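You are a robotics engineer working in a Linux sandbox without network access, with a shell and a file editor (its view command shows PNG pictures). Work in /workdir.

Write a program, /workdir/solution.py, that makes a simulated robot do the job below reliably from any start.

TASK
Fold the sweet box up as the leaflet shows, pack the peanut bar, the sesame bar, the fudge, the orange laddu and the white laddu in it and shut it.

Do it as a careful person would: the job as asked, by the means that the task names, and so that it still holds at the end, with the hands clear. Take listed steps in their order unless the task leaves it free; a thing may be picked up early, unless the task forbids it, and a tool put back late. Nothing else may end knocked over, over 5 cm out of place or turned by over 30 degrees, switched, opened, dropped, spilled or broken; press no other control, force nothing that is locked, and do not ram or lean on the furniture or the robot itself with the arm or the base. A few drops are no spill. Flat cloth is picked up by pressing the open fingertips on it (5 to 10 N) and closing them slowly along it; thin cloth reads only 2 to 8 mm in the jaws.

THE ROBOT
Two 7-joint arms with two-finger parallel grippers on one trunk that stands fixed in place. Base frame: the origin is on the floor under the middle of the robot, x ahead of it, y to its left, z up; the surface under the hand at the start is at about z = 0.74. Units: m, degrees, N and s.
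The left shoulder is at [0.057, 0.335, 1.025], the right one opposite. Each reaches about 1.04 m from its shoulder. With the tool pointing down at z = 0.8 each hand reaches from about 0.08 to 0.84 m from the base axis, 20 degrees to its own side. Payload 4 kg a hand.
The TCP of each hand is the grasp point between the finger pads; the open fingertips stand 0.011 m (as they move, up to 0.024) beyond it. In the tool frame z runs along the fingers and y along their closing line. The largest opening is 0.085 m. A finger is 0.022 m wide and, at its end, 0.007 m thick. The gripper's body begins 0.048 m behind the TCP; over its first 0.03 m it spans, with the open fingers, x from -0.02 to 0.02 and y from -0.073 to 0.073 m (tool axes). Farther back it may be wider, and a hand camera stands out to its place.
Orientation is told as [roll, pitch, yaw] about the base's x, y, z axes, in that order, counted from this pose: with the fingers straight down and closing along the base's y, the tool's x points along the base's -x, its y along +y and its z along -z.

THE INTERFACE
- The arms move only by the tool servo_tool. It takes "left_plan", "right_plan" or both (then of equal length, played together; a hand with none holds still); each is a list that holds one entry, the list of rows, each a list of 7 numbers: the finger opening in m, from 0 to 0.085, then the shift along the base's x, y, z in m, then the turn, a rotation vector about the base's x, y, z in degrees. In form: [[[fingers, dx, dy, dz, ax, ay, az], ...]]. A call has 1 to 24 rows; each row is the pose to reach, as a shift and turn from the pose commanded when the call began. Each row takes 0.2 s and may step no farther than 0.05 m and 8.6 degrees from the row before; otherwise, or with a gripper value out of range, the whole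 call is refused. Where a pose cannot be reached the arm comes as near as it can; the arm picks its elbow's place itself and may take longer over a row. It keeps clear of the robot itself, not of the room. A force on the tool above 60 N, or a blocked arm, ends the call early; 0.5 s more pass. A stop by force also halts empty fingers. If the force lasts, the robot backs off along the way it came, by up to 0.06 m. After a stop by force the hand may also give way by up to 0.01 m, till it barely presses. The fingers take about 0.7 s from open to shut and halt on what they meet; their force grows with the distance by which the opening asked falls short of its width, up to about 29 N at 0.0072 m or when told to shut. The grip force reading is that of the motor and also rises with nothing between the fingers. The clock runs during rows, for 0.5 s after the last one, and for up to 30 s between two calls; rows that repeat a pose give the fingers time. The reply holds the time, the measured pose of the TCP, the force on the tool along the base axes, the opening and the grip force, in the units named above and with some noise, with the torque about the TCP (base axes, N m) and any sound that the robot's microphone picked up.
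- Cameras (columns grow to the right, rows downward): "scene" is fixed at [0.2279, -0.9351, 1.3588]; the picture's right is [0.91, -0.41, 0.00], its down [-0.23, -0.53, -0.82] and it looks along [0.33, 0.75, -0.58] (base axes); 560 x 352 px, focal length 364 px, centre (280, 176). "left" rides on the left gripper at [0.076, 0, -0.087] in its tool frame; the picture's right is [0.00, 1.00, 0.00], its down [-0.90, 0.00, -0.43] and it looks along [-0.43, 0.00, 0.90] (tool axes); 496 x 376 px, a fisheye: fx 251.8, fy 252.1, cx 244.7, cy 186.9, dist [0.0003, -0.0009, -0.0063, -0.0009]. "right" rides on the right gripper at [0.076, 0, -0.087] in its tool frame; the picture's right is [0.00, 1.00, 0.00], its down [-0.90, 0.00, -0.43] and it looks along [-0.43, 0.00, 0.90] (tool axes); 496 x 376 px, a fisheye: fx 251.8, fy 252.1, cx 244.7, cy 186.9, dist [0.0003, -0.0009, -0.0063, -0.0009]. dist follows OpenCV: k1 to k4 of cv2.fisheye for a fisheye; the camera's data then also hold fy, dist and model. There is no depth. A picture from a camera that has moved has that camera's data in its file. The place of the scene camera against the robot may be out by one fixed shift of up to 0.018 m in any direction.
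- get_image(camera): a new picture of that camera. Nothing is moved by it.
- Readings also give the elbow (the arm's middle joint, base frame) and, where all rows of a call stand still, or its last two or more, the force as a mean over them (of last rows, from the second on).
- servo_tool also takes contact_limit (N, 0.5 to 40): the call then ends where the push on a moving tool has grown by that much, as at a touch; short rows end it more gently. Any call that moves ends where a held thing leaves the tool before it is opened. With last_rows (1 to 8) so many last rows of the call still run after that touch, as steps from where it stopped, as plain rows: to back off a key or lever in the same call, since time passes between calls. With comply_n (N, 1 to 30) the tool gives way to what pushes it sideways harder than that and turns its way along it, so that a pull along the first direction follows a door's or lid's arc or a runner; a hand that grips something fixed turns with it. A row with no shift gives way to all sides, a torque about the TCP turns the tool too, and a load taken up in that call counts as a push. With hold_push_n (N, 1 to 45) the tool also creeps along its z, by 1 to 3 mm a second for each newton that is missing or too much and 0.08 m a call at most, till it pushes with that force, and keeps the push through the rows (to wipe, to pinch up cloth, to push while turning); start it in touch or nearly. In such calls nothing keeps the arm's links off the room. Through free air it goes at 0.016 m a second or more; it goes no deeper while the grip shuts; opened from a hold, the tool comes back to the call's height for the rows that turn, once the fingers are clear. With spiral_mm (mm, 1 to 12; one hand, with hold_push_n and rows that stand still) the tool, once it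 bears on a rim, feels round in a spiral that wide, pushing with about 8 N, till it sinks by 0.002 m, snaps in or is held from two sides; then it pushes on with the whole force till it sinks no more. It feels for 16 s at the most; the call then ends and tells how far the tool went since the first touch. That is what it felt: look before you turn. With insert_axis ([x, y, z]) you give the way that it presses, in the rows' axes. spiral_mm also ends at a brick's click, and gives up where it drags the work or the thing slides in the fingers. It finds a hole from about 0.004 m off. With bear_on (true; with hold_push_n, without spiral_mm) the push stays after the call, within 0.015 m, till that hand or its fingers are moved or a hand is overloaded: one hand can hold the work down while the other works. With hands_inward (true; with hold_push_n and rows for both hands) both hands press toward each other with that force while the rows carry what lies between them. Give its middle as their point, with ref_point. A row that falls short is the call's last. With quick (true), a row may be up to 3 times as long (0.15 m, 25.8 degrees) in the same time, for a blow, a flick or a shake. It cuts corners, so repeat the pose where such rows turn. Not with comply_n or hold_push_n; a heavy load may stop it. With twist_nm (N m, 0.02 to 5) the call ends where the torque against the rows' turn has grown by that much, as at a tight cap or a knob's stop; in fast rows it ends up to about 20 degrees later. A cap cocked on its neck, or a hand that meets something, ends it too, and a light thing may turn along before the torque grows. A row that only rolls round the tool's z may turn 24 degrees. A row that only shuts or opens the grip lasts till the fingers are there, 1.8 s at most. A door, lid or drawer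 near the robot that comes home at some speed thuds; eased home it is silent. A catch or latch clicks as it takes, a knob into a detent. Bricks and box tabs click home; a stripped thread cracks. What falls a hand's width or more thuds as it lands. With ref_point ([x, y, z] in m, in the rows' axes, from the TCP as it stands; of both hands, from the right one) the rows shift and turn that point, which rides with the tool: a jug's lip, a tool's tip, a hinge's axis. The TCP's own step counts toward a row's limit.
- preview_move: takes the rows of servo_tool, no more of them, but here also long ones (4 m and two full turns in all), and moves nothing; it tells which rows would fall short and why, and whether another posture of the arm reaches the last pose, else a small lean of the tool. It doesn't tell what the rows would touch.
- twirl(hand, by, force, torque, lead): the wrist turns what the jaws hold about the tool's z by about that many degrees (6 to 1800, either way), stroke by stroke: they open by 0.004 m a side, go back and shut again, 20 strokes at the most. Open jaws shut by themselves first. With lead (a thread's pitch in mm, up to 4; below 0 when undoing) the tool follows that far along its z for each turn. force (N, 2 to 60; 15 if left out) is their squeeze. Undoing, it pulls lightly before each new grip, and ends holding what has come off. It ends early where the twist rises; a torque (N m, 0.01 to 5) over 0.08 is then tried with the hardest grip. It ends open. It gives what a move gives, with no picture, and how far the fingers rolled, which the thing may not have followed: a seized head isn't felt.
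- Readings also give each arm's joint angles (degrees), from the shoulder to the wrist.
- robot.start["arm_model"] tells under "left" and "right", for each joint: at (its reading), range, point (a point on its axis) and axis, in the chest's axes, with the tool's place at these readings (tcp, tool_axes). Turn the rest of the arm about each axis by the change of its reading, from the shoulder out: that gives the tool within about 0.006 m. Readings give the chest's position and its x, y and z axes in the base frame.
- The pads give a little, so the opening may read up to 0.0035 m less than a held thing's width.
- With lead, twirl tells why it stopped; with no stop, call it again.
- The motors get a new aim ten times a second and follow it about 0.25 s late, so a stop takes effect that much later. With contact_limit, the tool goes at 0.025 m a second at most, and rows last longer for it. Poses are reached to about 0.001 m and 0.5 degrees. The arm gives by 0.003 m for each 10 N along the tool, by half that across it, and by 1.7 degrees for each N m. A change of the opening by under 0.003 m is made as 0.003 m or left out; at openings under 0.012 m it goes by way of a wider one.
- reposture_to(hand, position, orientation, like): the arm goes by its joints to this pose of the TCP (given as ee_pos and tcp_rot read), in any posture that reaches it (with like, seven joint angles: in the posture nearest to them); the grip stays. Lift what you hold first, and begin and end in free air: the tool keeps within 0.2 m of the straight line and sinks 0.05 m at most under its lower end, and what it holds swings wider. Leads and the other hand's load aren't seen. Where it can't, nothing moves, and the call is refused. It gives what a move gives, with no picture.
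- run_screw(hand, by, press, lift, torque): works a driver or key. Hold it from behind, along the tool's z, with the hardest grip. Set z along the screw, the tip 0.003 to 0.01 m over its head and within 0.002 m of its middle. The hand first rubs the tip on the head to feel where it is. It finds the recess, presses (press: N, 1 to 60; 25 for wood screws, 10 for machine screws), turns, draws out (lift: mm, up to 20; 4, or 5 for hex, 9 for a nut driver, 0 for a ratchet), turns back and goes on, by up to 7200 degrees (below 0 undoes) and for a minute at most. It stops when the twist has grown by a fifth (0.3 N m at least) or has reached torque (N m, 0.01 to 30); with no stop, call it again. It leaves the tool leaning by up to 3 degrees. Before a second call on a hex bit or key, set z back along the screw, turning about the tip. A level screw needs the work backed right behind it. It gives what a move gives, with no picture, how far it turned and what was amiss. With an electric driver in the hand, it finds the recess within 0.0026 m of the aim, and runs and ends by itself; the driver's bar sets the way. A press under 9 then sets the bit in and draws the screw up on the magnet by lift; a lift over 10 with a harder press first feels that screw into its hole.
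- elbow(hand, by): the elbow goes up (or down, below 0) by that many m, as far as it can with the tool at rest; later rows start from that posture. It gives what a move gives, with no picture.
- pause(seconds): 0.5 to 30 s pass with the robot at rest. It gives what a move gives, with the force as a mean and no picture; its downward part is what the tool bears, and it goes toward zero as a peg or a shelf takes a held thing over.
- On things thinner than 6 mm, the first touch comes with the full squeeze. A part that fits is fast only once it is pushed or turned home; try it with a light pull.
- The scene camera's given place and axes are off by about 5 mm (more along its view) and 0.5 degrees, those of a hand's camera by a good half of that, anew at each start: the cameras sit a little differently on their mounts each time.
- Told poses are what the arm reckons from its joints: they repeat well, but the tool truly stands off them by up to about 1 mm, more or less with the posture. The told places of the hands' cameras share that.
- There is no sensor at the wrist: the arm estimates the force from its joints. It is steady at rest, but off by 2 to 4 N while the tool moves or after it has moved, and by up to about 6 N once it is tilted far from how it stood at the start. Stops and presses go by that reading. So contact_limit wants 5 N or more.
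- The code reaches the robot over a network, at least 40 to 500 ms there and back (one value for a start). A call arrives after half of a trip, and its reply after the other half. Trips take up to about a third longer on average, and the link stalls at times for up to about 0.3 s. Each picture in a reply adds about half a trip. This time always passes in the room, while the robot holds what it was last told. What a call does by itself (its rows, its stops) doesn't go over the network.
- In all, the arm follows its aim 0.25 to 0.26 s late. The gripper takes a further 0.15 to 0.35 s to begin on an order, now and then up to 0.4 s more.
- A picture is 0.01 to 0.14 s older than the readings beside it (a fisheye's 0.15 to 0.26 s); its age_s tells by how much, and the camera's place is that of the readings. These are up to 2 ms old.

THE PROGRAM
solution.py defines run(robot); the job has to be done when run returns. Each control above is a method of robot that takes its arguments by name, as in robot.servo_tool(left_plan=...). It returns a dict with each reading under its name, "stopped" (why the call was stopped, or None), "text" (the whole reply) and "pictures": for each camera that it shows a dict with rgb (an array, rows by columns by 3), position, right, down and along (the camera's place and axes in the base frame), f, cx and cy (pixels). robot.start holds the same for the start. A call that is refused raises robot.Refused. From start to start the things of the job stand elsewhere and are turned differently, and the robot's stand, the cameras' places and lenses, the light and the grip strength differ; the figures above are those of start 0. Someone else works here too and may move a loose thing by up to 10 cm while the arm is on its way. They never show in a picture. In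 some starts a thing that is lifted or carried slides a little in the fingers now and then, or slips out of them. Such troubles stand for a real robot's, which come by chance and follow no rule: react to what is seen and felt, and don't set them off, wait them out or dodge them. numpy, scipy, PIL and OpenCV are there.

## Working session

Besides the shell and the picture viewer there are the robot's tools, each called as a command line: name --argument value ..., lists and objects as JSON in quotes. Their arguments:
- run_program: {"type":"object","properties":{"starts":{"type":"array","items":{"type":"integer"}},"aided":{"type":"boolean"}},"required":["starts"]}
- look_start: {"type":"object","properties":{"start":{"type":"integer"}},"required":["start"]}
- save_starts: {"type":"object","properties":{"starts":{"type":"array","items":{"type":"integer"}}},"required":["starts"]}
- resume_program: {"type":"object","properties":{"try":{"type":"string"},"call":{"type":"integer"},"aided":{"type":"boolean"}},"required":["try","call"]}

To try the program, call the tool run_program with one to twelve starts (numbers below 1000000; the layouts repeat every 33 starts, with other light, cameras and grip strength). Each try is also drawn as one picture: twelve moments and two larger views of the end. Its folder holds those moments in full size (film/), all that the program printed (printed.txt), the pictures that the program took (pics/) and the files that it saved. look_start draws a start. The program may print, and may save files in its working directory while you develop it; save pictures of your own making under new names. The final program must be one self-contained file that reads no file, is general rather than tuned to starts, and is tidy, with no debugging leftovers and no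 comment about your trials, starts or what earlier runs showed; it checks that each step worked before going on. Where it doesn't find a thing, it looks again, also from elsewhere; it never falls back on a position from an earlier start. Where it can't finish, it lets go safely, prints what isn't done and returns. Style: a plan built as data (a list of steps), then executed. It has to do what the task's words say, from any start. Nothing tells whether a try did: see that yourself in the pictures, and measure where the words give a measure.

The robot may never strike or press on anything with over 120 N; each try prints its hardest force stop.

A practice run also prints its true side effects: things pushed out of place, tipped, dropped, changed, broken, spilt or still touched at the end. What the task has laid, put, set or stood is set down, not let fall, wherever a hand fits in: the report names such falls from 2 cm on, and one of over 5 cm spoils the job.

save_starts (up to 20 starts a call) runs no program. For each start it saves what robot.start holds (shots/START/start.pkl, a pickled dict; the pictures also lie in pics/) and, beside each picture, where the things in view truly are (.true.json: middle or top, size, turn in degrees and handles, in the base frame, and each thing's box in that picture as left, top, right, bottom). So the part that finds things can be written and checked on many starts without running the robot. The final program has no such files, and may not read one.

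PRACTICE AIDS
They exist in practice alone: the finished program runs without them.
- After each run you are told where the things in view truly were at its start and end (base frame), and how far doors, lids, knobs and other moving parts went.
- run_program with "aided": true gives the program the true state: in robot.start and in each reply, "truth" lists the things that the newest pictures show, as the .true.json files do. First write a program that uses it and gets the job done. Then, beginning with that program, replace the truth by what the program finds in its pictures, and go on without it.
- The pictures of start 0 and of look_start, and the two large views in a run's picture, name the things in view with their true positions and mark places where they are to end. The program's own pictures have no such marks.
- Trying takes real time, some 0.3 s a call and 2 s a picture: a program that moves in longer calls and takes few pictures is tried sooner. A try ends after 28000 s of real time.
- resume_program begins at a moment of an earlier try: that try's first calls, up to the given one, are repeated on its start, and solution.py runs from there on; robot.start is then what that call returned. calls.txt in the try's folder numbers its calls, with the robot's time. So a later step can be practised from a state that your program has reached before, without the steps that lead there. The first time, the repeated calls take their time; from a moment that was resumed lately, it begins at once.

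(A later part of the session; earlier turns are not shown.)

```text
truly, at the start (base frame, m): sweet box middle [0.568, -0.217, 0.741], turned -159.0 degrees; peanut bar middle [0.634, 0.286, 0.75], turned -169.0 degrees; sweet box inside top [0.568, -0.218, 0.743], turned -159.0 degrees; sesame bar middle [0.444, 0.019, 0.75], turned -172.0 degrees; fudge middle [0.55, 0.127, 0.751], turned 9.0 degrees; orange laddu middle [0.57, 0.056, 0.756], turned 130.0 degrees; white laddu middle [0.436, 0.195, 0.756], turned -82.0 degrees; sweet box right front ear middle [0.414, -0.145, 0.741], turned to -0.0 degrees (shut 90.0, open 0.0); sweet box front wall middle [0.523, -0.103, 0.741], turned to -0.0 degrees (shut 90.0, open 0.0); sweet box wall top middle [0.512, -0.076, 0.741], turned to -0.0 degrees (shut 90.0, open 0.0); sweet box right side middle [0.459, -0.26, 0.741], turned to 0.0 degrees (shut 90.0, open 0.0); sweet box inner wall middle [0.502, -0.05, 0.741], turned to 0.0 degrees (shut 90.0, open 0.0); sweet box left front ear middle [0.632, -0.06, 0.741], turned to -0.0 degrees (shut 90.0, open 0.0); sweet box right back ear middle [0.503, -0.373, 0.741], turned to 0.0 degrees (shut 90.0, open 0.0); sweet box left side middle [0.677, -0.174, 0.741], turned to 0.0 degrees (shut 90.0, open 0.0); sweet box back wall middle [0.612, -0.331, 0.741], turned to -0.0 degrees (shut 90.0, open 0.0)
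truly, at the end (base frame, m): sweet box inside top [0.468, -0.202, 0.743], turned 180.0 degrees; sweet box wall top middle [0.468, -0.107, 0.792], turned to 90.8 degrees (shut 90.0, open 0.0); sweet box front wall middle [0.468, -0.103, 0.767], turned to 89.4 degrees (shut 90.0, open 0.0); sweet box inner wall middle [0.468, -0.111, 0.767], turned to 88.4 degrees (shut 90.0, open 0.0); sweet box lid flap middle [0.468, -0.115, 0.767], turned to 86.1 degrees (shut 90.0, open 0.0); sweet box back wall middle [0.467, -0.298, 0.767], turned to 87.6 degrees (shut 90.0, open 0.0); sweet box lid middle [0.468, -0.207, 0.79], turned to 93.6 degrees (shut 90.0, open 0.0); sweet box right lid wing middle [0.381, -0.204, 0.77], turned to 91.1 degrees (shut 90.0, open 0.0); sweet box right side middle [0.376, -0.2, 0.767], turned to 89.5 degrees (shut 90.0, open 0.0); sweet box left lid wing middle [0.555, -0.205, 0.77], turned to 90.1 degrees (shut 90.0, open 0.0); sweet box left side middle [0.559, -0.201, 0.767], turned to 89.5 degrees (shut 90.0, open 0.0)
truly, parts that move: sweet box right front ear turns from 90 (shut) to 0 (open) degrees: -0 at the start, -78.9 to 134.2 on the way, 89.6 at the end; sweet box front wall turns from 90 (shut) to 0 (open) degrees: -0 at the start, -0 to 92.1 on the way, 89.4 at the end; sweet box wall top turns from 90 (shut) to 0 (open) degrees: -0 at the start, -0 to 93.2 on the way, 90.8 at the end; sweet box right side turns from 90 (shut) to 0 (open) degrees: 0 at the start, 0 to 161.7 on the way, 89.5 at the end; sweet box inner wall turns from 90 (shut) to 0 (open) degrees: 0 at the start, 0 to 121.2 on the way, 88.4 at the end; sweet box left front ear turns from 90 (shut) to 0 (open) degrees: -0 at the start, -77.2 to 134.5 on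 the way, 89.6 at the end; sweet box right back ear turns from 90 (shut) to 0 (open) degrees: 0 at the start, -78.9 to 172 on the way, 89.5 at the end; sweet box left side turns from 90 (shut) to 0 (open) degrees: 0 at the start, 0 to 160.9 on the way, 89.5 at the end
clear the work place: the sesame bar has been moved
fold the far side up: the finger doesn't get under the far side
The box is folded, packed and shut.

start 117: the program ran to its end; ended at 651 s after 349 calls; force stops 0; side effects: none; picture: runs/075_start117/film.png
truly, at the start (base frame, m): sweet box middle [0.576, -0.185, 0.741], turned 158.0 degrees; peanut bar middle [0.544, 0.265, 0.75], turned -28.0 degrees; sweet box inside top [0.576, -0.187, 0.743], turned 158.0 degrees; sesame bar middle [0.643, 0.257, 0.75], turned 90.0 degrees; fudge middle [0.513, 0.134, 0.751], turned 84.0 degrees; orange laddu middle [0.766, 0.126, 0.756], turned 126.0 degrees; white laddu middle [0.67, 0.107, 0.756], turned -13.0 degrees; sweet box right side middle [0.468, -0.141, 0.741], turned to 0.0 degrees (shut 90.0, open 0.0); sweet box right front ear middle [0.514, -0.027, 0.741], turned to -0.0 degrees (shut 90.0, open 0.0); sweet box front wall middle [0.622, -0.072, 0.741], turned to -0.0 degrees (shut 90.0, open 0.0); sweet box right back ear middle [0.422, -0.254, 0.741], turned to 0.0 degrees (shut 90.0, open 0.0); sweet box back wall middle [0.53, -0.298, 0.741], turned to -0.0 degrees (shut 90.0, open 0.0); sweet box wall top middle [0.633, -0.045, 0.741], turned to -0.0 degrees (shut 90.0, open 0.0); sweet box left side middle [0.685, -0.229, 0.741], turned to 0.0 degrees (shut 90.0, open 0.0); sweet box inner wall middle [0.644, -0.019, 0.741], turned to -0.0 degrees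 (shut 90.0, open 0.0); sweet box left front ear middle [0.731, -0.116, 0.741], turned to -0.0 degrees (shut 90.0, open 0.0)
truly, at the end (base frame, m): sweet box inside top [0.52, -0.156, 0.743], turned 180.0 degrees; sweet box wall top middle [0.52, -0.061, 0.793], turned to 90.0 degrees (shut 90.0, open 0.0); sweet box front wall middle [0.52, -0.057, 0.767], turned to 89.4 degrees (shut 90.0, open 0.0); sweet box inner wall middle [0.52, -0.065, 0.767], turned to 89.2 degrees (shut 90.0, open 0.0); sweet box lid flap middle [0.52, -0.069, 0.768], turned to 86.3 degrees (shut 90.0, open 0.0); sweet box back wall middle [0.52, -0.252, 0.767], turned to 87.6 degrees (shut 90.0, open 0.0); sweet box lid middle [0.52, -0.161, 0.791], turned to 93.5 degrees (shut 90.0, open 0.0); sweet box right lid wing middle [0.434, -0.158, 0.771], turned to 92.2 degrees (shut 90.0, open 0.0); sweet box right side middle [0.428, -0.154, 0.767], turned to 89.4 degrees (shut 90.0, open 0.0); sweet box left lid wing middle [0.607, -0.158, 0.771], turned to 90.9 degrees (shut 90.0, open 0.0); sweet box left side middle [0.612, -0.154, 0.767], turned to 89.4 degrees (shut 90.0, open 0.0)
truly, parts that move: sweet box right side turns from 90 (shut) to 0 (open) degrees: 0 at the start, 0 to 161.7 on the way, 89.4 at the end; sweet box right front ear turns from 90 (shut) to 0 (open) degrees: -0 at the start, -78.9 to 133.4 on the way, 89.6 at the end; sweet box front wall turns from 90 (shut) to 0 (open) degrees: -0 at the start, -0 to 91.8 on the way, 89.4 at the end; sweet box right back ear turns from 90 (shut) to 0 (open) degrees: 0 at the start, -78.9 to 172 on the way, 89.5 at the end; sweet box back wall turns from 90 (shut) to 0 (open) degrees: -0 at the start, -1.1 to 90.5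 on the way, 87.6 at the end; sweet box wall top turns from 90 (shut) to 0 (open) degrees: -0 at the start, -0 to 92.5 on the way, 90 at the end; sweet box left side turns from 90 (shut) to 0 (open) degrees: 0 at the start, 0 to 160.7 on the way, 89.4 at the end; sweet box inner wall turns from 90 (shut) to 0 (open) degrees: -0 at the start, -0 to 120.6 on the way, 89.2 at the end
The box is folded, packed and shut.

start 118: the program ran to its end; ended at 621 s after 355 calls; force stops 0; side effects: none; picture: runs/075_start118/film.png
truly, at the start (base frame, m): sweet box middle [0.613, -0.16, 0.741], turned 179.0 degrees; peanut bar middle [0.688, 0.139, 0.75], turned -86.0 degrees; sweet box inside top [0.613, -0.162, 0.743], turned 179.0 degrees; sesame bar middle [0.655, 0.297, 0.75], turned -92.0 degrees; fudge middle [0.493, 0.278, 0.751], turned 94.0 degrees; orange laddu middle [0.519, 0.138, 0.756], turned 178.0 degrees; white laddu middle [0.795, 0.105, 0.756], turned 117.0 degrees; sweet box right side middle [0.496, -0.158, 0.741], turned to 0.0 degrees (shut 90.0, open 0.0); sweet box right front ear middle [0.498, -0.036, 0.741], turned to -0.0 degrees (shut 90.0, open 0.0); sweet box right back ear middle [0.495, -0.28, 0.741], turned to 0.0 degrees (shut 90.0, open 0.0); sweet box front wall middle [0.615, -0.038, 0.741], turned to -0.0 degrees (shut 90.0, open 0.0); sweet box wall top middle [0.615, -0.009, 0.741], turned to -0.0 degrees (shut 90.0, open 0.0); sweet box inner wall middle [0.616, 0.02, 0.741], turned to 0.0 degrees (shut 90.0, open 0.0); sweet box back wall middle [0.612, -0.282, 0.741], turned to -0.0 degrees (shut 90.0, open 0.0); sweet box left side middle [0.73, -0.162, 0.741], turned to 0.0 degrees (shut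 90.0, open 0.0); sweet box left front ear middle [0.732, -0.039, 0.741], turned to -0.0 degrees (shut 90.0, open 0.0)
truly, at the end (base frame, m): sweet box inside top [0.521, -0.158, 0.743], turned 179.0 degrees; sweet box wall top middle [0.523, -0.062, 0.793], turned to 88.2 degrees (shut 90.0, open 0.0); sweet box front wall middle [0.523, -0.059, 0.767], turned to 89.4 degrees (shut 90.0, open 0.0); sweet box inner wall middle [0.523, -0.066, 0.768], turned to 91.0 degrees (shut 90.0, open 0.0); sweet box lid flap middle [0.523, -0.071, 0.768], turned to 86.2 degrees (shut 90.0, open 0.0); sweet box back wall middle [0.52, -0.253, 0.767], turned to 87.6 degrees (shut 90.0, open 0.0); sweet box lid middle [0.521, -0.163, 0.791], turned to 93.6 degrees (shut 90.0, open 0.0); sweet box right lid wing middle [0.434, -0.158, 0.77], turned to 90.6 degrees (shut 90.0, open 0.0); sweet box right side middle [0.429, -0.154, 0.767], turned to 89.5 degrees (shut 90.0, open 0.0); sweet box left lid wing middle [0.608, -0.161, 0.77], turned to 89.8 degrees (shut 90.0, open 0.0); sweet box left side middle [0.613, -0.157, 0.767], turned to 89.5 degrees (shut 90.0, open 0.0)
truly, parts that move: sweet box right side turns from 90 (shut) to 0 (open) degrees: 0 at the start, 0 to 161.5 on the way, 89.5 at the end; sweet box right front ear turns from 90 (shut) to 0 (open) degrees: -0 at the start, -78.5 to 134.4 on the way, 89.6 at the end; sweet box right back ear turns from 90 (shut) to 0 (open) degrees: 0 at the start, -78.4 to 172 on the way, 89.5 at the end; sweet box front wall turns from 90 (shut) to 0 (open) degrees: -0 at the start, -0 to 92.1 on the way, 89.4 at the end; sweet box wall top turns from 90 (shut) to 0 (open) degrees: -0 at the start, -0 to 91.2 on the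 way, 88.2 at the end; sweet box inner wall turns from 90 (shut) to 0 (open) degrees: 0 at the start, 0 to 121 on the way, 91 at the end; sweet box back wall turns from 90 (shut) to 0 (open) degrees: -0 at the start, -1.2 to 90.5 on the way, 87.6 at the end; sweet box left side turns from 90 (shut) to 0 (open) degrees: 0 at the start, 0 to 160.6 on the way, 89.5 at the end
pack the orange laddu: the orange laddu has been moved
The box is folded, packed and shut.

start 119: the program ran to its end; ended at 678 s after 398 calls; force stops 0; side effects: none; picture: runs/075_start119/film.png
truly, at the start (base frame, m): sweet box middle [0.599, -0.271, 0.741], turned 170.0 degrees; peanut bar middle [0.577, 0.024, 0.75], turned -92.0 degrees; sweet box inside top [0.598, -0.273, 0.743], turned 170.0 degrees; sesame bar middle [0.807, -0.012, 0.75], turned 16.0 degrees; fudge middle [0.459, 0.102, 0.751], turned 53.0 degrees; orange laddu middle [0.705, -0.027, 0.756], turned 117.0 degrees; white laddu middle [0.427, -0.076, 0.756], turned 117.0 degrees; sweet box right back ear middle [0.462, -0.37, 0.741], turned to 0.0 degrees (shut 90.0, open 0.0); sweet box back wall middle [0.577, -0.391, 0.741], turned to -0.0 degrees (shut 90.0, open 0.0); sweet box right side middle [0.483, -0.25, 0.741], turned to 0.0 degrees (shut 90.0, open 0.0); sweet box right lid wing middle [0.449, -0.49, 0.741], turned to 0.0 degrees (shut 90.0, open 0.0); sweet box lid middle [0.555, -0.506, 0.741], turned to 0.0 degrees (shut 90.0, open 0.0); sweet box left back ear middle [0.692, -0.412, 0.741], turned to 0.0 degrees (shut 90.0, open 0.0); sweet box inner wall middle [0.631, -0.094, 0.741], turned to 0.0 degrees (shut 90.0, open 0.0); sweet box right front ear middle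 [0.506, -0.129, 0.741], turned to -0.0 degrees (shut 90.0, open 0.0); sweet box left side middle [0.714, -0.292, 0.741], turned to 0.0 degrees (shut 90.0, open 0.0)
truly, at the end (base frame, m): sweet box inside top [0.467, -0.208, 0.743], turned -180.0 degrees; sweet box wall top middle [0.467, -0.113, 0.792], turned to 92.2 degrees (shut 90.0, open 0.0); sweet box front wall middle [0.467, -0.109, 0.767], turned to 89.4 degrees (shut 90.0, open 0.0); sweet box inner wall middle [0.467, -0.117, 0.767], turned to 87.0 degrees (shut 90.0, open 0.0); sweet box lid flap middle [0.467, -0.121, 0.768], turned to 86.2 degrees (shut 90.0, open 0.0); sweet box back wall middle [0.468, -0.304, 0.767], turned to 87.6 degrees (shut 90.0, open 0.0); sweet box lid middle [0.467, -0.213, 0.791], turned to 93.6 degrees (shut 90.0, open 0.0); sweet box right lid wing middle [0.38, -0.211, 0.77], turned to 89.8 degrees (shut 90.0, open 0.0); sweet box right side middle [0.376, -0.207, 0.767], turned to 89.6 degrees (shut 90.0, open 0.0); sweet box left lid wing middle [0.554, -0.21, 0.77], turned to 90.0 degrees (shut 90.0, open 0.0); sweet box left side middle [0.559, -0.206, 0.767], turned to 89.6 degrees (shut 90.0, open 0.0); leaflet middle [0.864, -0.384, 0.873], turned -92.0 degrees
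truly, parts that move: sweet box right back ear turns from 90 (shut) to 0 (open) degrees: 0 at the start, -78.9 to 172 on the way, 89.4 at the end; sweet box back wall turns from 90 (shut) to 0 (open) degrees: -0 at the start, -1.1 to 90.5 on the way, 87.6 at the end; sweet box right side turns from 90 (shut) to 0 (open) degrees: 0 at the start, 0 to 161.6 on the way, 89.6 at the end; sweet box right lid wing turns from 90 (shut) to 0 (open) degrees: 0 at the start, 0 to 168 on the way, 89.8 at the end; sweet box lid turns from 90 (shut) to 0 (open) degrees: 0 at the start, -1.2 to 93.6 on the way, 93.6 at the end; sweet box left back ear turns from 90 (shut) to 0 (open) degrees: 0 at the start, -77 to 172 on the way, 89.4 at the end; sweet box inner wall turns from 90 (shut) to 0 (open) degrees: 0 at the start, 0 to 112.5 on the way, 87 at the end; sweet box right front ear turns from 90 (shut) to 0 (open) degrees: -0 at the start, -78.9 to 133.1 on the way, 89.6 at the end
shut the lid: the box isn't where it was
The box is folded, packed and shut.

start 120: the program ran to its end; ended at 591 s after 345 calls; force stops 0; side effects: none; picture: runs/075_start120/film.png
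truly, at the start (base frame, m): sweet box middle [0.594, -0.14, 0.741], turned 131.0 degrees; peanut bar middle [0.78, 0.169, 0.75], turned 46.0 degrees; sweet box inside top [0.593, -0.141, 0.743], turned 131.0 degrees; sesame bar middle [0.502, 0.25, 0.75], turned 156.0 degrees; fudge middle [0.434, 0.093, 0.751], turned 69.0 degrees; orange laddu middle [0.594, 0.306, 0.756], turned 30.0 degrees; white laddu middle [0.585, 0.12, 0.756], turned 88.0 degrees; sweet box back wall middle [0.503, -0.221, 0.741], turned to -0.0 degrees (shut 90.0, open 0.0); sweet box right back ear middle [0.426, -0.133, 0.741], turned to 0.0 degrees (shut 90.0, open 0.0); sweet box right side middle [0.517, -0.052, 0.741], turned to 0.0 degrees (shut 90.0, open 0.0); sweet box left back ear middle [0.58, -0.308, 0.741], turned to 0.0 degrees (shut 90.0, open 0.0); sweet box left side middle [0.672, -0.228, 0.741], turned to -0.0 degrees (shut 90.0, open 0.0); sweet box lid middle [0.415, -0.298, 0.741], turned to -0.0 degrees (shut 90.0, open 0.0); sweet box right lid wing middle [0.341, -0.22, 0.741], turned to 0.0 degrees (shut 90.0, open 0.0); sweet box front wall middle [0.686, -0.059, 0.741], turned to -0.0 degrees (shut 90.0, open 0.0); sweet box right front ear middle [0.609, 0.029, 0.741], turned to -0.0 degrees (shut 90.0, open 0.0)
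truly, at the end (base frame, m): sweet box inside top [0.47, -0.206, 0.743], turned 180.0 degrees; sweet box wall top middle [0.471, -0.111, 0.793], turned to 90.1 degrees (shut 90.0, open 0.0); sweet box front wall middle [0.471, -0.108, 0.767], turned to 89.4 degrees (shut 90.0, open 0.0); sweet box inner wall middle [0.471, -0.115, 0.767], turned to 89.1 degrees (shut 90.0, open 0.0); sweet box lid flap middle [0.471, -0.119, 0.769], turned to 86.6 degrees (shut 90.0, open 0.0); sweet box back wall middle [0.47, -0.302, 0.767], turned to 87.7 degrees (shut 90.0, open 0.0); sweet box lid middle [0.47, -0.212, 0.791], turned to 93.1 degrees (shut 90.0, open 0.0); sweet box right lid wing middle [0.385, -0.208, 0.771], turned to 95.1 degrees (shut 90.0, open 0.0); sweet box right side middle [0.379, -0.204, 0.767], turned to 89.4 degrees (shut 90.0, open 0.0); sweet box left lid wing middle [0.558, -0.209, 0.771], turned to 89.5 degrees (shut 90.0, open 0.0); sweet box left side middle [0.562, -0.205, 0.767], turned to 89.4 degrees (shut 90.0, open 0.0)
truly, parts that move: sweet box back wall turns from 90 (shut) to 0 (open) degrees: -0 at the start, -0.5 to 90.5 on the way, 87.7 at the end; sweet box right back ear turns from 90 (shut) to 0 (open) degrees: 0 at the start, -78.1 to 172 on the way, 89.5 at the end; sweet box right side turns from 90 (shut) to 0 (open) degrees: 0 at the start, 0 to 161.4 on the way, 89.4 at the end; sweet box left back ear turns from 90 (shut) to 0 (open) degrees: 0 at the start, -78 to 172 on the way, 89.5 at the end; sweet box left side turns from 90 (shut) to 0 (open) degrees: -0 at the start, -0 to 161.1 on the way, 89.4 at the end; sweet box lid turns from 90 (shut) to 0 (open) degrees: -0 at the start, -1.1 to 93.1 on the way,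 93.1 at the end; sweet box right lid wing turns from 90 (shut) to 0 (open) degrees: 0 at the start, 0 to 172 on the way, 95.1 at the end; sweet box front wall turns from 90 (shut) to 0 (open) degrees: -0 at the start, -0 to 91.7 on the way, 89.4 at the end
The box is folded, packed and shut.

start 121: the program ran to its end; ended at 673 s after 343 calls; force stops 0; side effects: none; picture: runs/075_start121/film.png
truly, at the start (base frame, m): sweet box middle [0.602, -0.109, 0.741], turned -165.0 degrees; peanut bar middle [0.631, 0.142, 0.75], turned 43.0 degrees; sweet box inside top [0.603, -0.111, 0.743], turned -165.0 degrees; sesame bar middle [0.72, 0.31, 0.75], turned 173.0 degrees; fudge middle [0.504, 0.187, 0.751], turned 77.0 degrees; orange laddu middle [0.538, 0.31, 0.756], turned 45.0 degrees; white laddu middle [0.434, 0.142, 0.756], turned -86.0 degrees; sweet box right side middle [0.489, -0.14, 0.741], turned to 0.0 degrees (shut 90.0, open 0.0); sweet box right back ear middle [0.522, -0.258, 0.741], turned to 0.0 degrees (shut 90.0, open 0.0); sweet box right front ear middle [0.457, -0.022, 0.741], turned to -0.0 degrees (shut 90.0, open 0.0); sweet box back wall middle [0.635, -0.227, 0.741], turned to -0.0 degrees (shut 90.0, open 0.0); sweet box front wall middle [0.57, 0.009, 0.741], turned to -0.0 degrees (shut 90.0, open 0.0); sweet box wall top middle [0.563, 0.036, 0.741], turned to -0.0 degrees (shut 90.0, open 0.0); sweet box left side middle [0.716, -0.079, 0.741], turned to 0.0 degrees (shut 90.0, open 0.0); sweet box inner wall middle [0.555, 0.064, 0.741], turned to 0.0 degrees (shut 90.0, open 0.0); sweet box left back ear middle [0.747, -0.196, 0.741], turned to 0.0 degrees (shut 90.0, open 0.0)
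truly, at the end (base frame, m): sweet box inside top [0.472, -0.199, 0.743], turned 179.0 degrees; sweet box wall top middle [0.473, -0.104, 0.792], turned to 91.5 degrees (shut 90.0, open 0.0); sweet box front wall middle [0.473, -0.101, 0.767], turned to 89.4 degrees (shut 90.0, open 0.0); sweet box inner wall middle [0.473, -0.108, 0.767], turned to 87.7 degrees (shut 90.0, open 0.0); sweet box lid flap middle [0.473, -0.112, 0.769], turned to 86.5 degrees (shut 90.0, open 0.0); sweet box back wall middle [0.471, -0.295, 0.767], turned to 87.6 degrees (shut 90.0, open 0.0); sweet box lid middle [0.472, -0.205, 0.791], turned to 93.3 degrees (shut 90.0, open 0.0); sweet box right lid wing middle [0.385, -0.201, 0.771], turned to 91.6 degrees (shut 90.0, open 0.0); sweet box right side middle [0.38, -0.197, 0.767], turned to 89.5 degrees (shut 90.0, open 0.0); sweet box left lid wing middle [0.558, -0.202, 0.771], turned to 90.9 degrees (shut 90.0, open 0.0); sweet box left side middle [0.563, -0.199, 0.767], turned to 89.5 degrees (shut 90.0, open 0.0)
truly, parts that move: sweet box right side turns from 90 (shut) to 0 (open) degrees: 0 at the start, 0 to 161.4 on the way, 89.5 at the end; sweet box right back ear turns from 90 (shut) to 0 (open) degrees: 0 at the start, -78.2 to 172 on the way, 89.4 at the end; sweet box right front ear turns from 90 (shut) to 0 (open) degrees: -0 at the start, -78.3 to 133.8 on the way, 89.6 at the end; sweet box back wall turns from 90 (shut) to 0 (open) degrees: -0 at the start, -0.6 to 90.5 on the way, 87.6 at the end; sweet box front wall turns from 90 (shut) to 0 (open) degrees: -0 at the start, -0 to 92.1 on the way, 89.4 at the end; sweet box wall top turns from 90 (shut) to 0 (open) degrees: -0 at the start, -0 to 93.6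 on the way, 91.5 at the end; sweet box left side turns from 90 (shut) to 0 (open) degrees: 0 at the start, 0 to 161.2 on the way, 89.5 at the end; sweet box inner wall turns from 90 (shut) to 0 (open) degrees: 0 at the start, 0 to 120.3 on the way, 87.7 at the end
The box is folded, packed and shut.
```

```bash
cd /workdir && ls runs/075_start110 runs/075_start110/film && ls runs/075_start110/pics | tail -30 && sed -n '/def shut_lid/,$p' solution.py
```

```text
runs/075_start110:
calls.txt
film
film.png
pics
printed.txt
solution.py

runs/075_start110/film:
00_0s.png
01_32s.png
02_64s.png
03_91s.png
04_119s.png
05_153s.png
06_208s.png
07_262s.png
08_328s.png
09_407s.png
10_536s.png
11_634s.png
362_left.json
362_left.png
364_left.json
364_left.png
371_left.json
371_left.png
373_left.json
373_left.png
374_right.json
374_right.png
376_left.json
376_left.png
378_left.json
378_left.png
385_left.json
385_left.png
389_left.json
389_left.png
390_right.json
390_right.png
395_left.json
395_left.png
399_left.json
399_left.png
404_left.json
404_left.png
410_left.json
410_left.png
411_right.json
411_right.png
    def shut_lid(self):
        """Brings the lid over against the left hand as a stop, tucks the flap in and presses it home."""
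        stop = self.eased("left", pose(0, 107, 38, 90, (0, 45), 60), 13)
        self.over(200, left=shifted(stop, y=40, z=120), right=pose(0, -420, 200, -180, (0, -25)))
        self.go(left=[shifted(stop, y=25, z=40)])
        self.look(*HANDS)
        self.go(left=[shifted(stop, y=10), stop])
        if self.gape() > 45:
            self.swing_lid()
        else:
            self.go(25, right=[shifted(astride_lid(45), y=-50, z=45), astride_lid(45)])
        require(any(self.tuck_flap() for _ in range(3)), "the flap isn't inside")
        self.go(left=[before_flap(73, 100, 6)], right=[astride_lid(7)])
        require(self.feel_along("left", [before_flap(73, 52, 6)], 14), "the lid doesn't go down")
        self.go(20, left=[before_flap(73, 100, 6)], right=[shifted(astride_lid(7), y=-30, z=45)])
        self.over(left=eye_over(0, 130, 250, 180), right=eye_over(30, -190, 250, -180, 12))
        self.box.angle.update({"lid": 90.0, "flap": 90.0})
        self.look(*HANDS, unknown={"lid": (45, 93)})
        require(self.gape() < 4, "the lid has come up again")


class Job(Folder):
    """The steps that survey the table, lay the work out and pack the sweets."""

    def __init__(self, robot):
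        super().__init__(robot)
        self.sweets = {}
        self.packed = {}
        self.bare = None
        self.laid_out = False

    def calibrate(self):
        """Finds the blank, and takes both cameras' errors from views of it from all round."""
        self.arms.get_ready()
        pictures = {hand: [self.picture(hand)] for hand in HANDS}

        def views():
            self.gain = {hand: colour_gain(hand, pictures[hand]) for hand in HANDS}
            return [View(hand, picture, self.gain[hand], self.errors[hand])
                    for hand in HANDS for picture in pictures[hand]]

        self.box = Box().sought_in(views())
        spots = {}
        for hand, y in (("left", 130), ("right", -220)):
            away = self.box.to_table(pose(0, y, 0))[:2] - SHOULDER[hand][:2]
            spots[hand] = SHOULDER[hand][:2] + away * min(1, 650 / np.linalg.norm(away))
        spots["right"][1] = min(spots["right"][1], spots["left"][1] - 300)
        for yaw, z in ((0, 90), (90, 210), (180, 80)):
            self.travel(z, left=pose(*spots["left"], z, yaw, opening=OPEN),
                        right=pose(*spots["right"], z, -yaw, opening=OPEN))
            for hand in HANDS:
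                pictures[hand].append(self.picture(hand))
        seen = views()
        self.box = Box().sought_in(seen)
        self.box.fit(seen, (25, 12), {})
        self.box.fit(seen, (10, 6, 3, 2), {}, self.errors)
        require(self.box.match > 0.6, "the blank isn't to be seen")

    def others(self, *names):
        """All sweets but these, as sure sightings."""
        return [(1.0, other, place) for other, place in self.sweets.items() if other not in names]

    def find_sweets(self):
        """Looks the table over until all sweets that aren't packed are found. Returns the views."""
        wanted = [name for name in SWEETS if name not in self.packed]
        views, found = [], self.others(*wanted)
        for x, y in ((540, 190), (730, 190), (540, 20), (560, 350), (780, 320), (700, 0), (450, 150)):
            self.travel(left=looking_at("left", x, y, 340))
            views.append(self.view("left"))
            found += [seen for name in wanted for seen in sightings(views[-1], name, (x + 60, y), 270)
                      if seen[2][0] > self.table_edge]
            places = sort_out(found)
            if len(views) > 1 and len(places) == len(SWEETS):
                self.sweets = places
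                return views
        raise Trouble("not found: " + ", ".join(name for name in wanted if name not in places))

    def survey(self):
        """Finds the table's near edge, the sweets and the bare wood between them."""
        self.travel(left=looking_at("left", 540, 190, 340), right=looking_at("right", 420, -300, 330))
        views = [self.view(hand) for hand in HANDS]
        self.table_edge = near_edge(views)
        views += self.find_sweets()
        wood = np.max([sample(view.wood * view.clear, view.project(grid(MAP_XS, MAP_YS, 0))) for view in views], axis=0)
        self.bare = cv2.medianBlur(np.uint8((wood > 0.5) & (MAP_XS > self.table_edge)[:, None]), 5)
        x = min(self.table_edge + 108, 585)
        places = [np.array([x, y, 0]) for y in (-185, -200, -215)]
        self.work_place = min(places, key=lambda place: len(self.in_the_way(place)))

    def way_to(self, goal):
        """The blank's places as it slides to the goal, turning about its middle."""
        middle = np.array([0, -80])
        start, end = (np.r_[placed(middle, place), place[2]] for place in (self.box.place, goal))
        count = int(np.max(np.abs(end - start) / (18, 18, 4))) + 2
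        return [np.r_[placed(-middle, place), place[2]] for place in np.linspace(start, end, count)]

    def distance_to_work(self, goal):
        """A map of the distance to where the blank will slide and be folded."""
        free = np.ones(self.bare.shape, np.uint8)
        blank = [panel.outline for panel in PANELS.values()]
        finger = rectangle(14, 34) + (EDGES["front wall"].offset, 220)
        on_the_way = [(blank, place, 1) for place in self.way_to(goal)[1:]]
        for outlines, place, margin in on_the_way + [(blank + [finger], goal, 10)]:
            for outline in outlines:
                corners = np.int32(np.round((placed(outline, place) - (MAP_XS[0], MAP_YS[0]))[:, ::-1] / 4))
                cv2.fillPoly(free, [corners], 0)
                cv2.polylines(free, [corners], True, 0, margin)
        return 4 * cv2.distanceTransform(free, cv2.DIST_L2, 5)

    def distance_to_tray(self):
        """A map of the distance to the tray and its open lid."""
        x, y = np.moveaxis(self.box.local(grid(MAP_XS, MAP_YS, 0)[..., :2]), -1, 0)
        return np.maximum(np.abs(x), y) - WALL_Y - 20

    def in_the_way(self, goal):
        distance = self.distance_to_work(goal)
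        return [name for name, place in self.sweets.items() if np.min(sample(
            distance, (top_points(name, place)[None, :, 1::-1] - (MAP_YS[0], MAP_XS[0])) / 4, 99)) < 1]

    def free_spots(self, name, allowed):
        """Spots of bare table for a sweet, the nearest first."""
        radius = np.linalg.norm(footprint(name, np.zeros(3)), axis=1).max()
        spots = grid(MAP_XS, MAP_YS, 0)[..., :2]
        room = np.minimum(4 * cv2.distanceTransform(self.bare, cv2.DIST_L2, 5), allowed)
        for other, place in self.sweets.items():
            if other != name:
                room = np.minimum(room, np.linalg.norm(spots - place[:2], axis=2) - SWEETS[other].length / 2)
        room[np.linalg.norm(spots - SHOULDER["left"][:2], axis=2) > 690] = 0
        cost = np.linalg.norm(spots - self.sweets[name][:2], axis=2) + 8 * np.maximum(radius + 30 - room, 0)
        usable = room > radius + 8
        require(usable.any(), f"there is no room for the {name}")
        return spots[usable][np.argsort(cost[usable])]

    def set_aside(self, name, allowed):
        """Moves a sweet to a free spot within easy reach, first drawing nearer one that lies crosswise far off."""
        for depth in (2.5, 3.2, 3.8, 4.2, 4.5):
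            self.find_again(name)
            spot = self.free_spots(name, allowed)[0]
            radial = bearing(spot - SHOULDER["left"][:2])
            grasp = self.choose_grasp(name, [np.r_[spot, radial + turn] for turn in (90, 45, 135, 0)], 0)
            if grasp:
                return self.carry(name, grasp)
            self.nudge(name, depth)
        raise Trouble(f"the fingers don't get at the {name}")

    def make_room(self):
        for _ in SWEETS:
            for name in self.in_the_way(self.work_place)[:1]:
                self.set_aside(name, self.distance_to_work(self.work_place))

    def is_in_place(self, slack=1):
        return np.all(np.abs(self.box.place - self.work_place) / slack < (13, 12, 4.5))

    def drag_paths(self):
        """For each hand, the poses in which its fingertips go along with the blank to the work place."""
        places = self.way_to(self.work_place + (0, 0, 0.15 * (self.work_place - self.box.place)[2]))

        def path(hand, y, yaw, most_lean):
            x = np.clip(self.table_edge + 45 - placed((0, y), self.box.place)[0], 0, 70)
            touches = [pose(x, y, CARD + FINGER_HALF_WIDTH * sin(lean), yaw, lean * heading(yaw))
                       for lean in sweep(0, most_lean, 1)]
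            return [first_in_reach(hand, [Box(place).to_table(q) for q in touches]) for place in places]

        return {"left": path("left", 60, 112 - min(self.box.place[2], 0), 40), "right": path("right", -230, -225, 16)}

    def lay_straight(self):
        """Slides the blank to the work place. The fingertips slip a little; those that go farther press harder."""
        for _ in range(7):
            self.travel(**{hand: at_height(path[0], TRAVEL_Z) for hand, path in self.drag_paths().items()})
            require(self.look_around(), "the blank isn't where it was")
            if self.is_in_place():
                self.laid_out = True
                return
            paths = self.drag_paths()
            self.move(**{hand: [shifted(path[0], z=8)] for hand, path in paths.items()})
            lengths = {hand: max(np.linalg.norm((path[-1] - path[0])[:2]), 4) for hand, path in paths.items()}
            for hand, path in paths.items():
                slip = (path[-1] - path[0])[:2] * (0.08 + 4 / lengths[hand])
                depth = 3 + 6 * lengths[hand] / max(lengths.values())
                paths[hand] = [shifted(q, *(slip * k / (len(path) - 1)), -depth) for k, q in enumerate(path)]
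            self.move(6, **{hand: path[:1] for hand, path in paths.items()})
            self.move(**paths)
            self.box.place = self.work_place.copy()
        raise Trouble("the blank doesn't slide into place")

    def draw_near(self):
        """Takes the tray by its front wall and draws it toward the sweets, where both hands reach the lid."""
        self.over(left=astride_front(93.3, 75, 35))
        self.look(*HANDS)
        tops = np.concatenate([top_points(name, place) for _, name, place in self.others(*self.packed)]
                              + [np.zeros((0, 3))])
        ahead = tops[np.abs(tops[:, 0] - self.work_place[0]) < 115, 1]
        self.go(25, left=[astride_front(93.3, 25, 35)] + [astride_front(93.3, 25, 7)] * 4)
        tip = self.tip("left")
        require(7.5 < tip[6] < 12 and tip[2] < 32, "the front wall isn't between the fingers")
        x = min(self.work_place[0], self.table_edge + 95)
        self.work_place[:2] = x, np.min(ahead - 140, initial=at_arms_length(x, 675))
        self.box.place = self.work_place.copy()
        self.go(15, left=[astride_front(93.3, 25, 7)])
        self.go(25, left=[astride_front(93.3, 25, 35)] * 3 + [astride_front(93.3, TRAVEL_Z, 35)] * 2)
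        self.look(*HANDS)

    def take_stock(self, after_trouble):
        """Readies the arms for a step; after trouble, also finds the box and brings it back if it has strayed."""
        if self.arms.is_twisted():
            self.let_go()
            self.arms.move({hand: [at_height(q, max(q[2], 230))] for hand, q in self.arms.aim.items()})
            self.arms.get_ready()
        if after_trouble and self.gain:
            self.find_box()
            if self.laid_out and not self.is_in_place(1 if not self.packed else 3):
                if self.locked:
                    self.draw_near()
                else:
                    self.lay_straight()

    def find_again(self, name):
        """Looks at a sweet from close above, following it if it has been moved."""
        for _ in range(4):
            last = self.sweets[name]
            yaw = 180 + bearing(last - SHOULDER["left"])
            eyes = [eye_over(*(last[:2] + short * heading(yaw)), 200, yaw, tilt)
                    for short, tilt in ((-25, 10), (0, 25), (20, 35), (50, 45), (120, 45))]
            self.travel(left=first_in_reach("left", eyes))
            found = [(score + 0.1 * (np.linalg.norm((place - last)[:2]) < 6), name, place)
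                     for score, _, place in sightings(self.view("left"), name, last, 130)]
            place = sort_out(self.others(name) + found).get(name)
            if place is None:
                self.find_sweets()
                continue
            self.sweets[name] = place
            if np.linalg.norm((place - last)[:2]) < 25:
                return
        raise Trouble(f"the {name} isn't to be seen")

    def sees(self, name):
        """Whether the left hand's camera sees the sweet where it should be."""
        place = self.sweets[name]
        return any(score > 0.42 and np.linalg.norm((seen - place)[:2]) < 13
                   for score, _, seen in sightings(self.view("left"), name, place, 12))

    def obstacles(self, name):
        """The top points of the box and of the other sweets."""
        rim = self.box.folded(RIM_PANEL, np.c_[RIM_POINT, np.full(len(RIM_POINT), CARD)])
        return np.concatenate([rim] + [top_points(other, place) for _, other, place in self.others(name)])

    def nudge(self, name, depth):
        """Draws a sweet toward the left shoulder under the fingertips, as far as the way is clear."""
        sweet, place, obstacles = SWEETS[name], self.sweets[name], self.obstacles(name)
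        yaw = 180 + bearing(place - SHOULDER["left"])
        ends = placed([(0, side * (sweet.length - sweet.width) / 2) for side in (-1, 1)], place)
        touches = [pose(*max(ends, key=heading(yaw).dot), sweet.height + FINGER_HALF_WIDTH * sin(lean),
                        yaw, lean * heading(yaw)) for lean in (20, 35, 50, 60)]
        touch = first_in_reach("left", touches)

        def is_clear(way):
            tops = top_points(name, place + (*way, 0))
            return (np.linalg.norm((tops[:, None] - obstacles)[..., :2], axis=2).min() > 8
                    and room_around(shifted(touch, *way), obstacles) > 4)

        ways = (length * heading(yaw + turn) for length in (130, 90, 50) for turn in (0, -20, 20, -40, 40, -60, 60))
        way = next((way for way in ways if all(is_clear(way * k) for k in sweep(0.2, 1, 0.2))), None)
        require(way is not None, f"the {name} is hemmed in")
        self.travel(left=shifted(touch, z=12))
        self.move(5, left=[shifted(touch, z=-depth)])
        self.move(15, left=[shifted(touch, *way, -depth)] * 2 + [shifted(touch, *way, 30)])

    def choose_grasp(self, name, goals, floor):
        """The best poses in which the left hand takes a sweet and sets it down at the first goal that it can.

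        A hand that sways across its jaws reaches farther, but holds too loosely for a lift into the tray.
        """
        sweet, place, obstacles = SWEETS[name], self.sweets[name], self.obstacles(name)
        toward, present_yaw = SHOULDER["left"][:2] - place[:2], self.arms.aim["left"][3]
        low = 10 if sweet.shape == "ball" else 6
        sways = (0,) if floor or sweet.shape == "square" else (0, 10)
        picks = []
        for turn, tilt, sway, spare in itertools.product(
                range(0, 360, SYMMETRY[sweet.shape]), sweep(-50, 50, 12.5), sways, (20, 10)):
            yaw, z = (place[2] + 90 + turn + 15) % 360 - 15, low + FINGER_HALF_WIDTH * abs(sin(tilt))
            across = heading(yaw + 90) * np.sign(toward @ heading(yaw + 90))
            pick = pose(*place[:2], z + sway / 4, yaw, tilt * heading(yaw) + sway * across, sweet.width + spare)
            if can_lift("left", pick):
                room = min(room_around(pick, obstacles), 12)
                if room > 2:
                    picks.append((abs(tilt) + 5 * sway - spare - 6 * room, tilt, pick))
        for goal in goals:
            options = []
            for tilt, flip in itertools.product({tilt for _, tilt, _ in picks}, (90, 270)):
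                yaw, z = (goal[2] + flip + 15) % 360 - 15, floor + low + FINGER_HALF_WIDTH * abs(sin(tilt))
                put = pose(*goal[:2], z, yaw, tilt * heading(yaw), sweet.width + 6)
                if can_lift("left", put) and room_around(put, obstacles) > 2:
                    options += [(cost + 0.08 * (abs(pick[3] - present_yaw) + abs(yaw - pick[3])), pick, put)
                                for cost, pick_tilt, pick in picks if pick_tilt == tilt]
            if options:
                return Grasp(*min(options, key=lambda option: option[0])[1:], goal)
        return None

    def close_on(self, sweet, pick):
        """Closes the fingers until they just bear on a sweet. Returns the opening asked."""
        sway = abs(pick[4:6] @ heading(pick[3] + 90))
        for squeeze in SQUEEZES[sweet.shape]:
            opening = sweet.width - squeeze - sway / 25
            self.move(left=[pick] * 2 + [shifted(pick, opening=opening)] * 4)
            if 0.9 < self.arms.grip_force("left") < 8 + sway / 3:
                return opening
        raise Trouble("nothing is between the fingers")

    def carry(self, name, grasp):
        """Picks a sweet up, carries it no higher than need be and sets it down; if the way is barred, puts it back."""
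        pick, put, goal = grasp
        sweet = SWEETS[name]
        self.travel(left=shifted(pick, z=36))
        require(self.sees(name), f"the {name} has been moved")
        require(not self.arms.move({"left": [pick]}, 12, contact_limit=8), f"the fingers came down on the {name}")
        grip, path = self.close_on(sweet, pick), []
        for q in np.linspace(pick, put, int(np.linalg.norm((put - pick)[:2]) / 30) + 2):
            over_wall = np.abs(self.box.local(q[:2])).max() < WALL_Y + sweet.length / 2 + 50
            path.append(shifted(q, z=64 if over_wall and self.locked else 42, opening=grip))
        if self.arms.move({"left": [path[0], *path, path[-1], shifted(put, z=30, opening=grip)]}, 35):
            put, goal = pick, self.sweets[name]
            self.travel(left=shifted(pick, z=30, opening=grip))
        self.arms.move({"left": [shifted(put, z=0.5, opening=grip)]}, 12, contact_limit=8)
        self.sweets[name] = goal
        down = shifted(self.arms.aim["left"], opening=put[6])
        self.move(25, left=[down] * 3 + [at_height(down, 60), shifted(at_height(down, TRAVEL_Z), opening=OPEN)])
        require(goal is grasp.goal and self.sees(name), f"the {name} hasn't arrived")

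    def is_inside(self, name):
        """Whether a sweet lies in the tray, clear of where the wings and the flap come down."""
        outline = self.box.local(footprint(name, self.sweets[name]))
        return np.all((outline > (-82, -89)) & (outline < (82, 80)))

    def in_tray(self, slot):
        return np.r_[placed(slot[:2], self.box.place), slot[2] + self.box.place[2]]

    def free_slots(self, name):
        """Places in the tray that are clear of the other sweets, the sweet's own first."""
        own = np.array(SWEETS[name].slot, float)
        slots = [own + way for way in itertools.product(range(-108, 109, 6), range(-108, 109, 6), (0, 45, -45, 90))]
        taken = np.concatenate([[(0, 0, 0)]] + [top_points(other, at) for _, other, at in self.others(name)])[:, :2]
        for slot in sorted(slots, key=lambda slot: np.linalg.norm((slot - own) / (1, 1, 1.5))):
            goal = self.in_tray(slot)
            apart = np.abs(turned(taken - goal[:2], -goal[2])) - (SWEETS[name].width / 2, SWEETS[name].length / 2)
            if np.all(np.abs(footprint(name, slot) + (0, 4)) < (76, 79)) and apart.max(axis=1).min() > 5:
                yield goal

    def pack(self, name):
        """Lays a sweet in the tray, anew if it has fallen in; one that lies awkwardly is first set down nearer."""
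        self.over(left=eye_over(10, 40, 200, 160, 15), right=pose(0, -277, 230, -180, opening=45))
        self.look(*HANDS)
        self.sweets.update({other: self.in_tray(slot) for other, slot in self.packed.items()})
        last = self.sweets[name]
        self.find_again(name)
        if not self.is_inside(name) or np.linalg.norm((self.sweets[name] - last)[:2]) > 8:
            grasp = self.choose_grasp(name, itertools.islice(self.free_slots(name), 9), CARD)
            if not grasp and not self.is_inside(name):
                self.set_aside(name, self.distance_to_tray())
                self.find_again(name)
                grasp = self.choose_grasp(name, self.free_slots(name), CARD)
                require(grasp, f"the fingers don't get at the {name}")
            if grasp:
                self.carry(name, grasp)
        place = self.sweets[name]
        self.packed[name] = np.r_[self.box.local(place[:2]), place[2] - self.box.place[2]]


Step = namedtuple("Step", "what action arguments", defaults=[()])
PLAN = [
    Step("find the blank", Job.calibrate),
    Step("find the sweets", Job.survey),
    Step("clear the work place", Job.make_room),
    Step("lay the blank straight", Job.lay_straight),
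    Step("fold the near side up", Job.raise_panel, ("near side", 160, 78)),
    Step("fold the far side up", Job.raise_panel, ("far side", 160, 78)),
    Step("turn the near front ear in", Job.turn_ear, ("near front ear", RIGHT_ON_FLOOR, 180, (0, 10), 135, 50)),
    Step("turn the far front ear in", Job.turn_ear, ("far front ear", RIGHT_ON_FLOOR, 180, (-11, 15), 135, 50)),
    Step("fold the front wall up", Job.raise_front),
    Step("roll the inner wall in", Job.roll_in),
    Step("seat the tabs", Job.seat_tabs),
    Step("turn the near back ear in", Job.turn_ear, ("near back ear", LEFT_IN_TRAY, -180, (0, -10), 180, 82)),
    Step("turn the far back ear in", Job.turn_ear, ("far back ear", LEFT_IN_TRAY, -180, (0, -10), 180, 82)),
    Step("draw the tray nearer", Job.draw_near),
    Step("crease the near wing", Job.raise_panel, ("near wing", 172, 80)),
    Step("crease the far wing", Job.raise_panel, ("far wing", 172, 80)),
    Step("crease the flap", Job.raise_panel, ("flap", 108, 38)),
    Step("crease the near wing anew", Job.raise_panel, ("near wing", 172, 80)),
    Step("fold the back wall up", Job.raise_back),
    *(Step("pack the " + name, Job.pack, (name,)) for name in SWEETS),
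    Step("shut the lid", Job.shut_lid),
]
ATTEMPTS = 4


def carry_out(job, step):
    """Tries a step until its checks pass, letting go and looking anew in between."""
    for attempt in range(ATTEMPTS):
        try:
            job.take_stock(attempt > 0)
            step.action(job, *step.arguments)
            return True
        except (Trouble, job.robot.Refused, ValueError, IndexError, cv2.error) as trouble:
            print(f"{step.what}: {trouble}")
            job.let_go()
    return False


def run(robot):
    job = Job(robot)
    for number, step in enumerate(PLAN):
        if not carry_out(job, step):
            print("Not done: " + "; ".join(rest.what for rest in PLAN[number:]))
            return
    print("The box is folded, packed and shut.")
```

View /workdir/runs/075_start119/film.png

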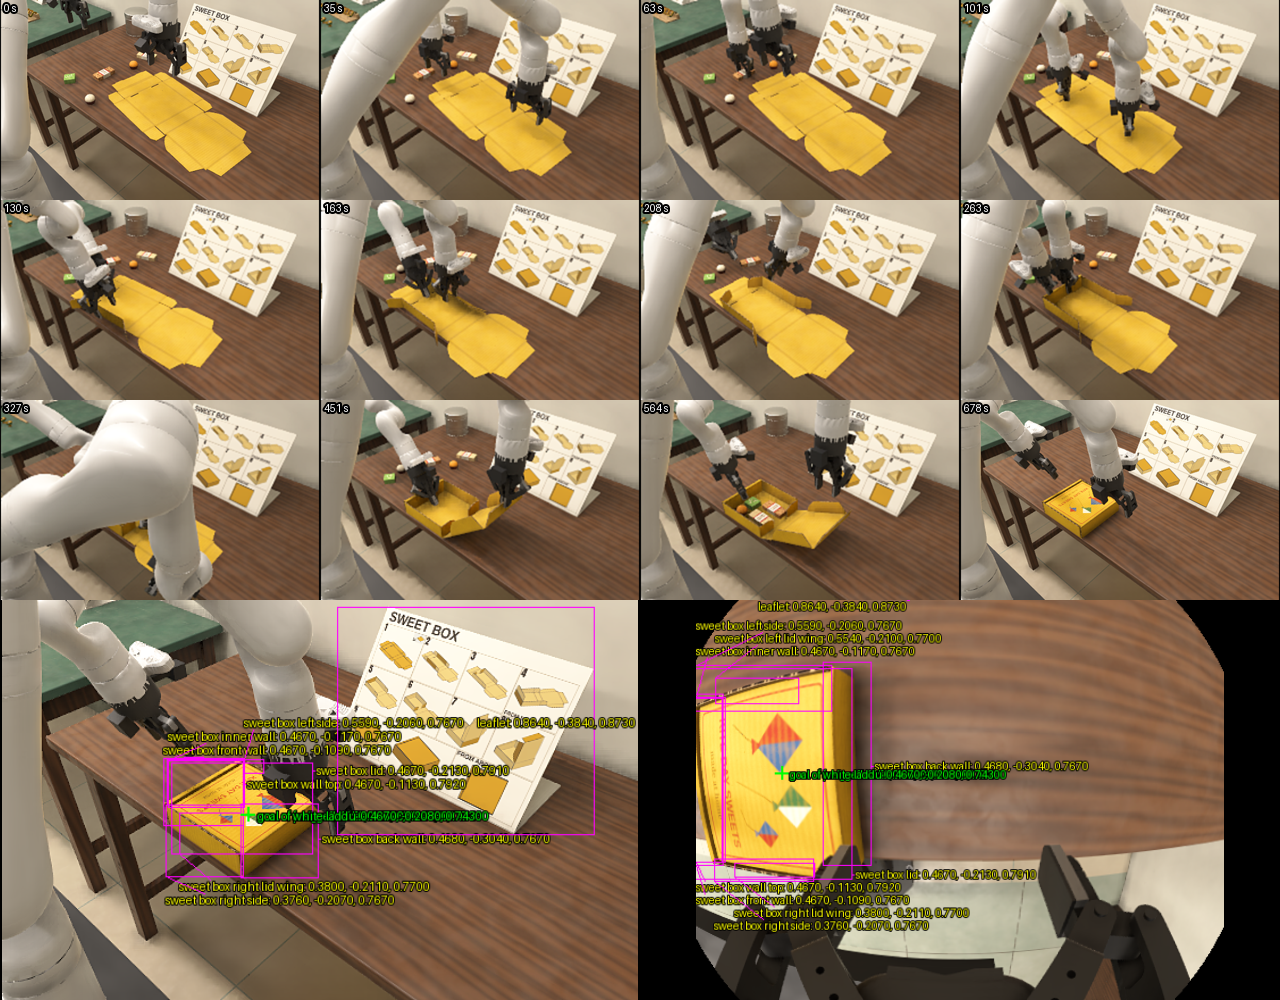

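```bash
cd /workdir && cmp solution.py runs/075_start110/solution.py && echo same && tail -50 runs/075_start110/calls.txt | cut -c1-110; for d in runs/075_start*; do echo $d $(ls $d/pics | grep png | tail -12 | sed 's/.png//' | tr '\n' ' '); done
```

```text
same
316 547.5 s servo_tool
317 547.8 s get_image
318 549.7 s servo_tool
319 549.9 s get_image
320 552.4 s servo_tool
321 552.6 s get_image
322 554.9 s servo_tool
323 556.8 s servo_tool
324 561.1 s servo_tool
325 563.0 s servo_tool
326 565.1 s servo_tool
327 565.3 s get_image
328 567.8 s servo_tool
329 568.0 s get_image
330 568.4 s get_image
331 571.8 s servo_tool
332 572.0 s get_image
333 574.5 s servo_tool
334 574.7 s get_image
335 577.0 s servo_tool
336 579.0 s servo_tool
337 580.9 s servo_tool
338 585.2 s servo_tool
339 587.1 s servo_tool
340 589.2 s servo_tool
341 589.5 s get_image
342 594.8 s servo_tool
343 596.0 s servo_tool
344 596.2 s get_image
345 596.6 s get_image
346 598.4 s servo_tool
347 600.5 s servo_tool
348 604.5 s servo_tool
349 608.2 s servo_tool
350 608.5 s get_image
351 610.7 s servo_tool
352 611.6 s servo_tool
353 614.4 s servo_tool
354 614.7 s get_image
355 617.6 s servo_tool
356 618.9 s servo_tool
357 620.5 s servo_tool
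358 623.3 s servo_tool
359 623.5 s get_image
360 625.1 s servo_tool
361 627.9 s servo_tool
362 629.2 s servo_tool
363 633.4 s servo_tool
364 633.6 s get_image
365 633.9 s get_image
runs/075_start110 373_left 374_right 376_left 378_left 385_left 389_left 390_right 395_left 399_left 404_left 410_left 411_right
runs/075_start111 365_left 366_right 368_left 370_left 377_left 380_left 381_right 386_left 390_left 397_left 402_left 403_right
runs/075_start112 385_left 386_right 388_left 390_left 397_left 400_left 401_right 407_left 411_left 417_left 423_left 424_right
runs/075_start113 372_left 373_right 375_left 377_left 385_left 388_left 389_right 394_left 399_left 404_left 409_left 410_right
runs/075_start114 349_left 350_right 352_left 354_left 361_left 365_left 366_right 371_left 375_left 381_left 387_left 388_right
runs/075_start115 365_left 366_right 369_left 371_left 378_left 381_left 382_right 388_left 392_left 397_left 402_left 403_right
runs/075_start116 405_left 406_right 408_left 410_left 417_left 420_left 421_right 426_left 430_left 436_left 441_left 442_right
runs/075_start117 358_left 359_right 361_left 364_left 370_left 373_left 374_right 380_left 384_left 390_left 395_left 396_right
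runs/075_start118 362_left 363_right 365_left 367_left 374_left 377_left 378_right 383_left 387_left 394_left 399_left 400_right
runs/075_start119 407_left 411_left 416_left 419_left 423_left 424_right 427_left 428_right 433_left 439_left 444_left 445_right
runs/075_start120 352_left 353_right 355_left 357_left 363_left 367_left 368_right 373_left 377_left 383_left 389_left 390_right
runs/075_start121 351_left 352_right 355_left 357_left 363_left 366_left 367_right 373_left 377_left 383_left 388_left 389_right
```

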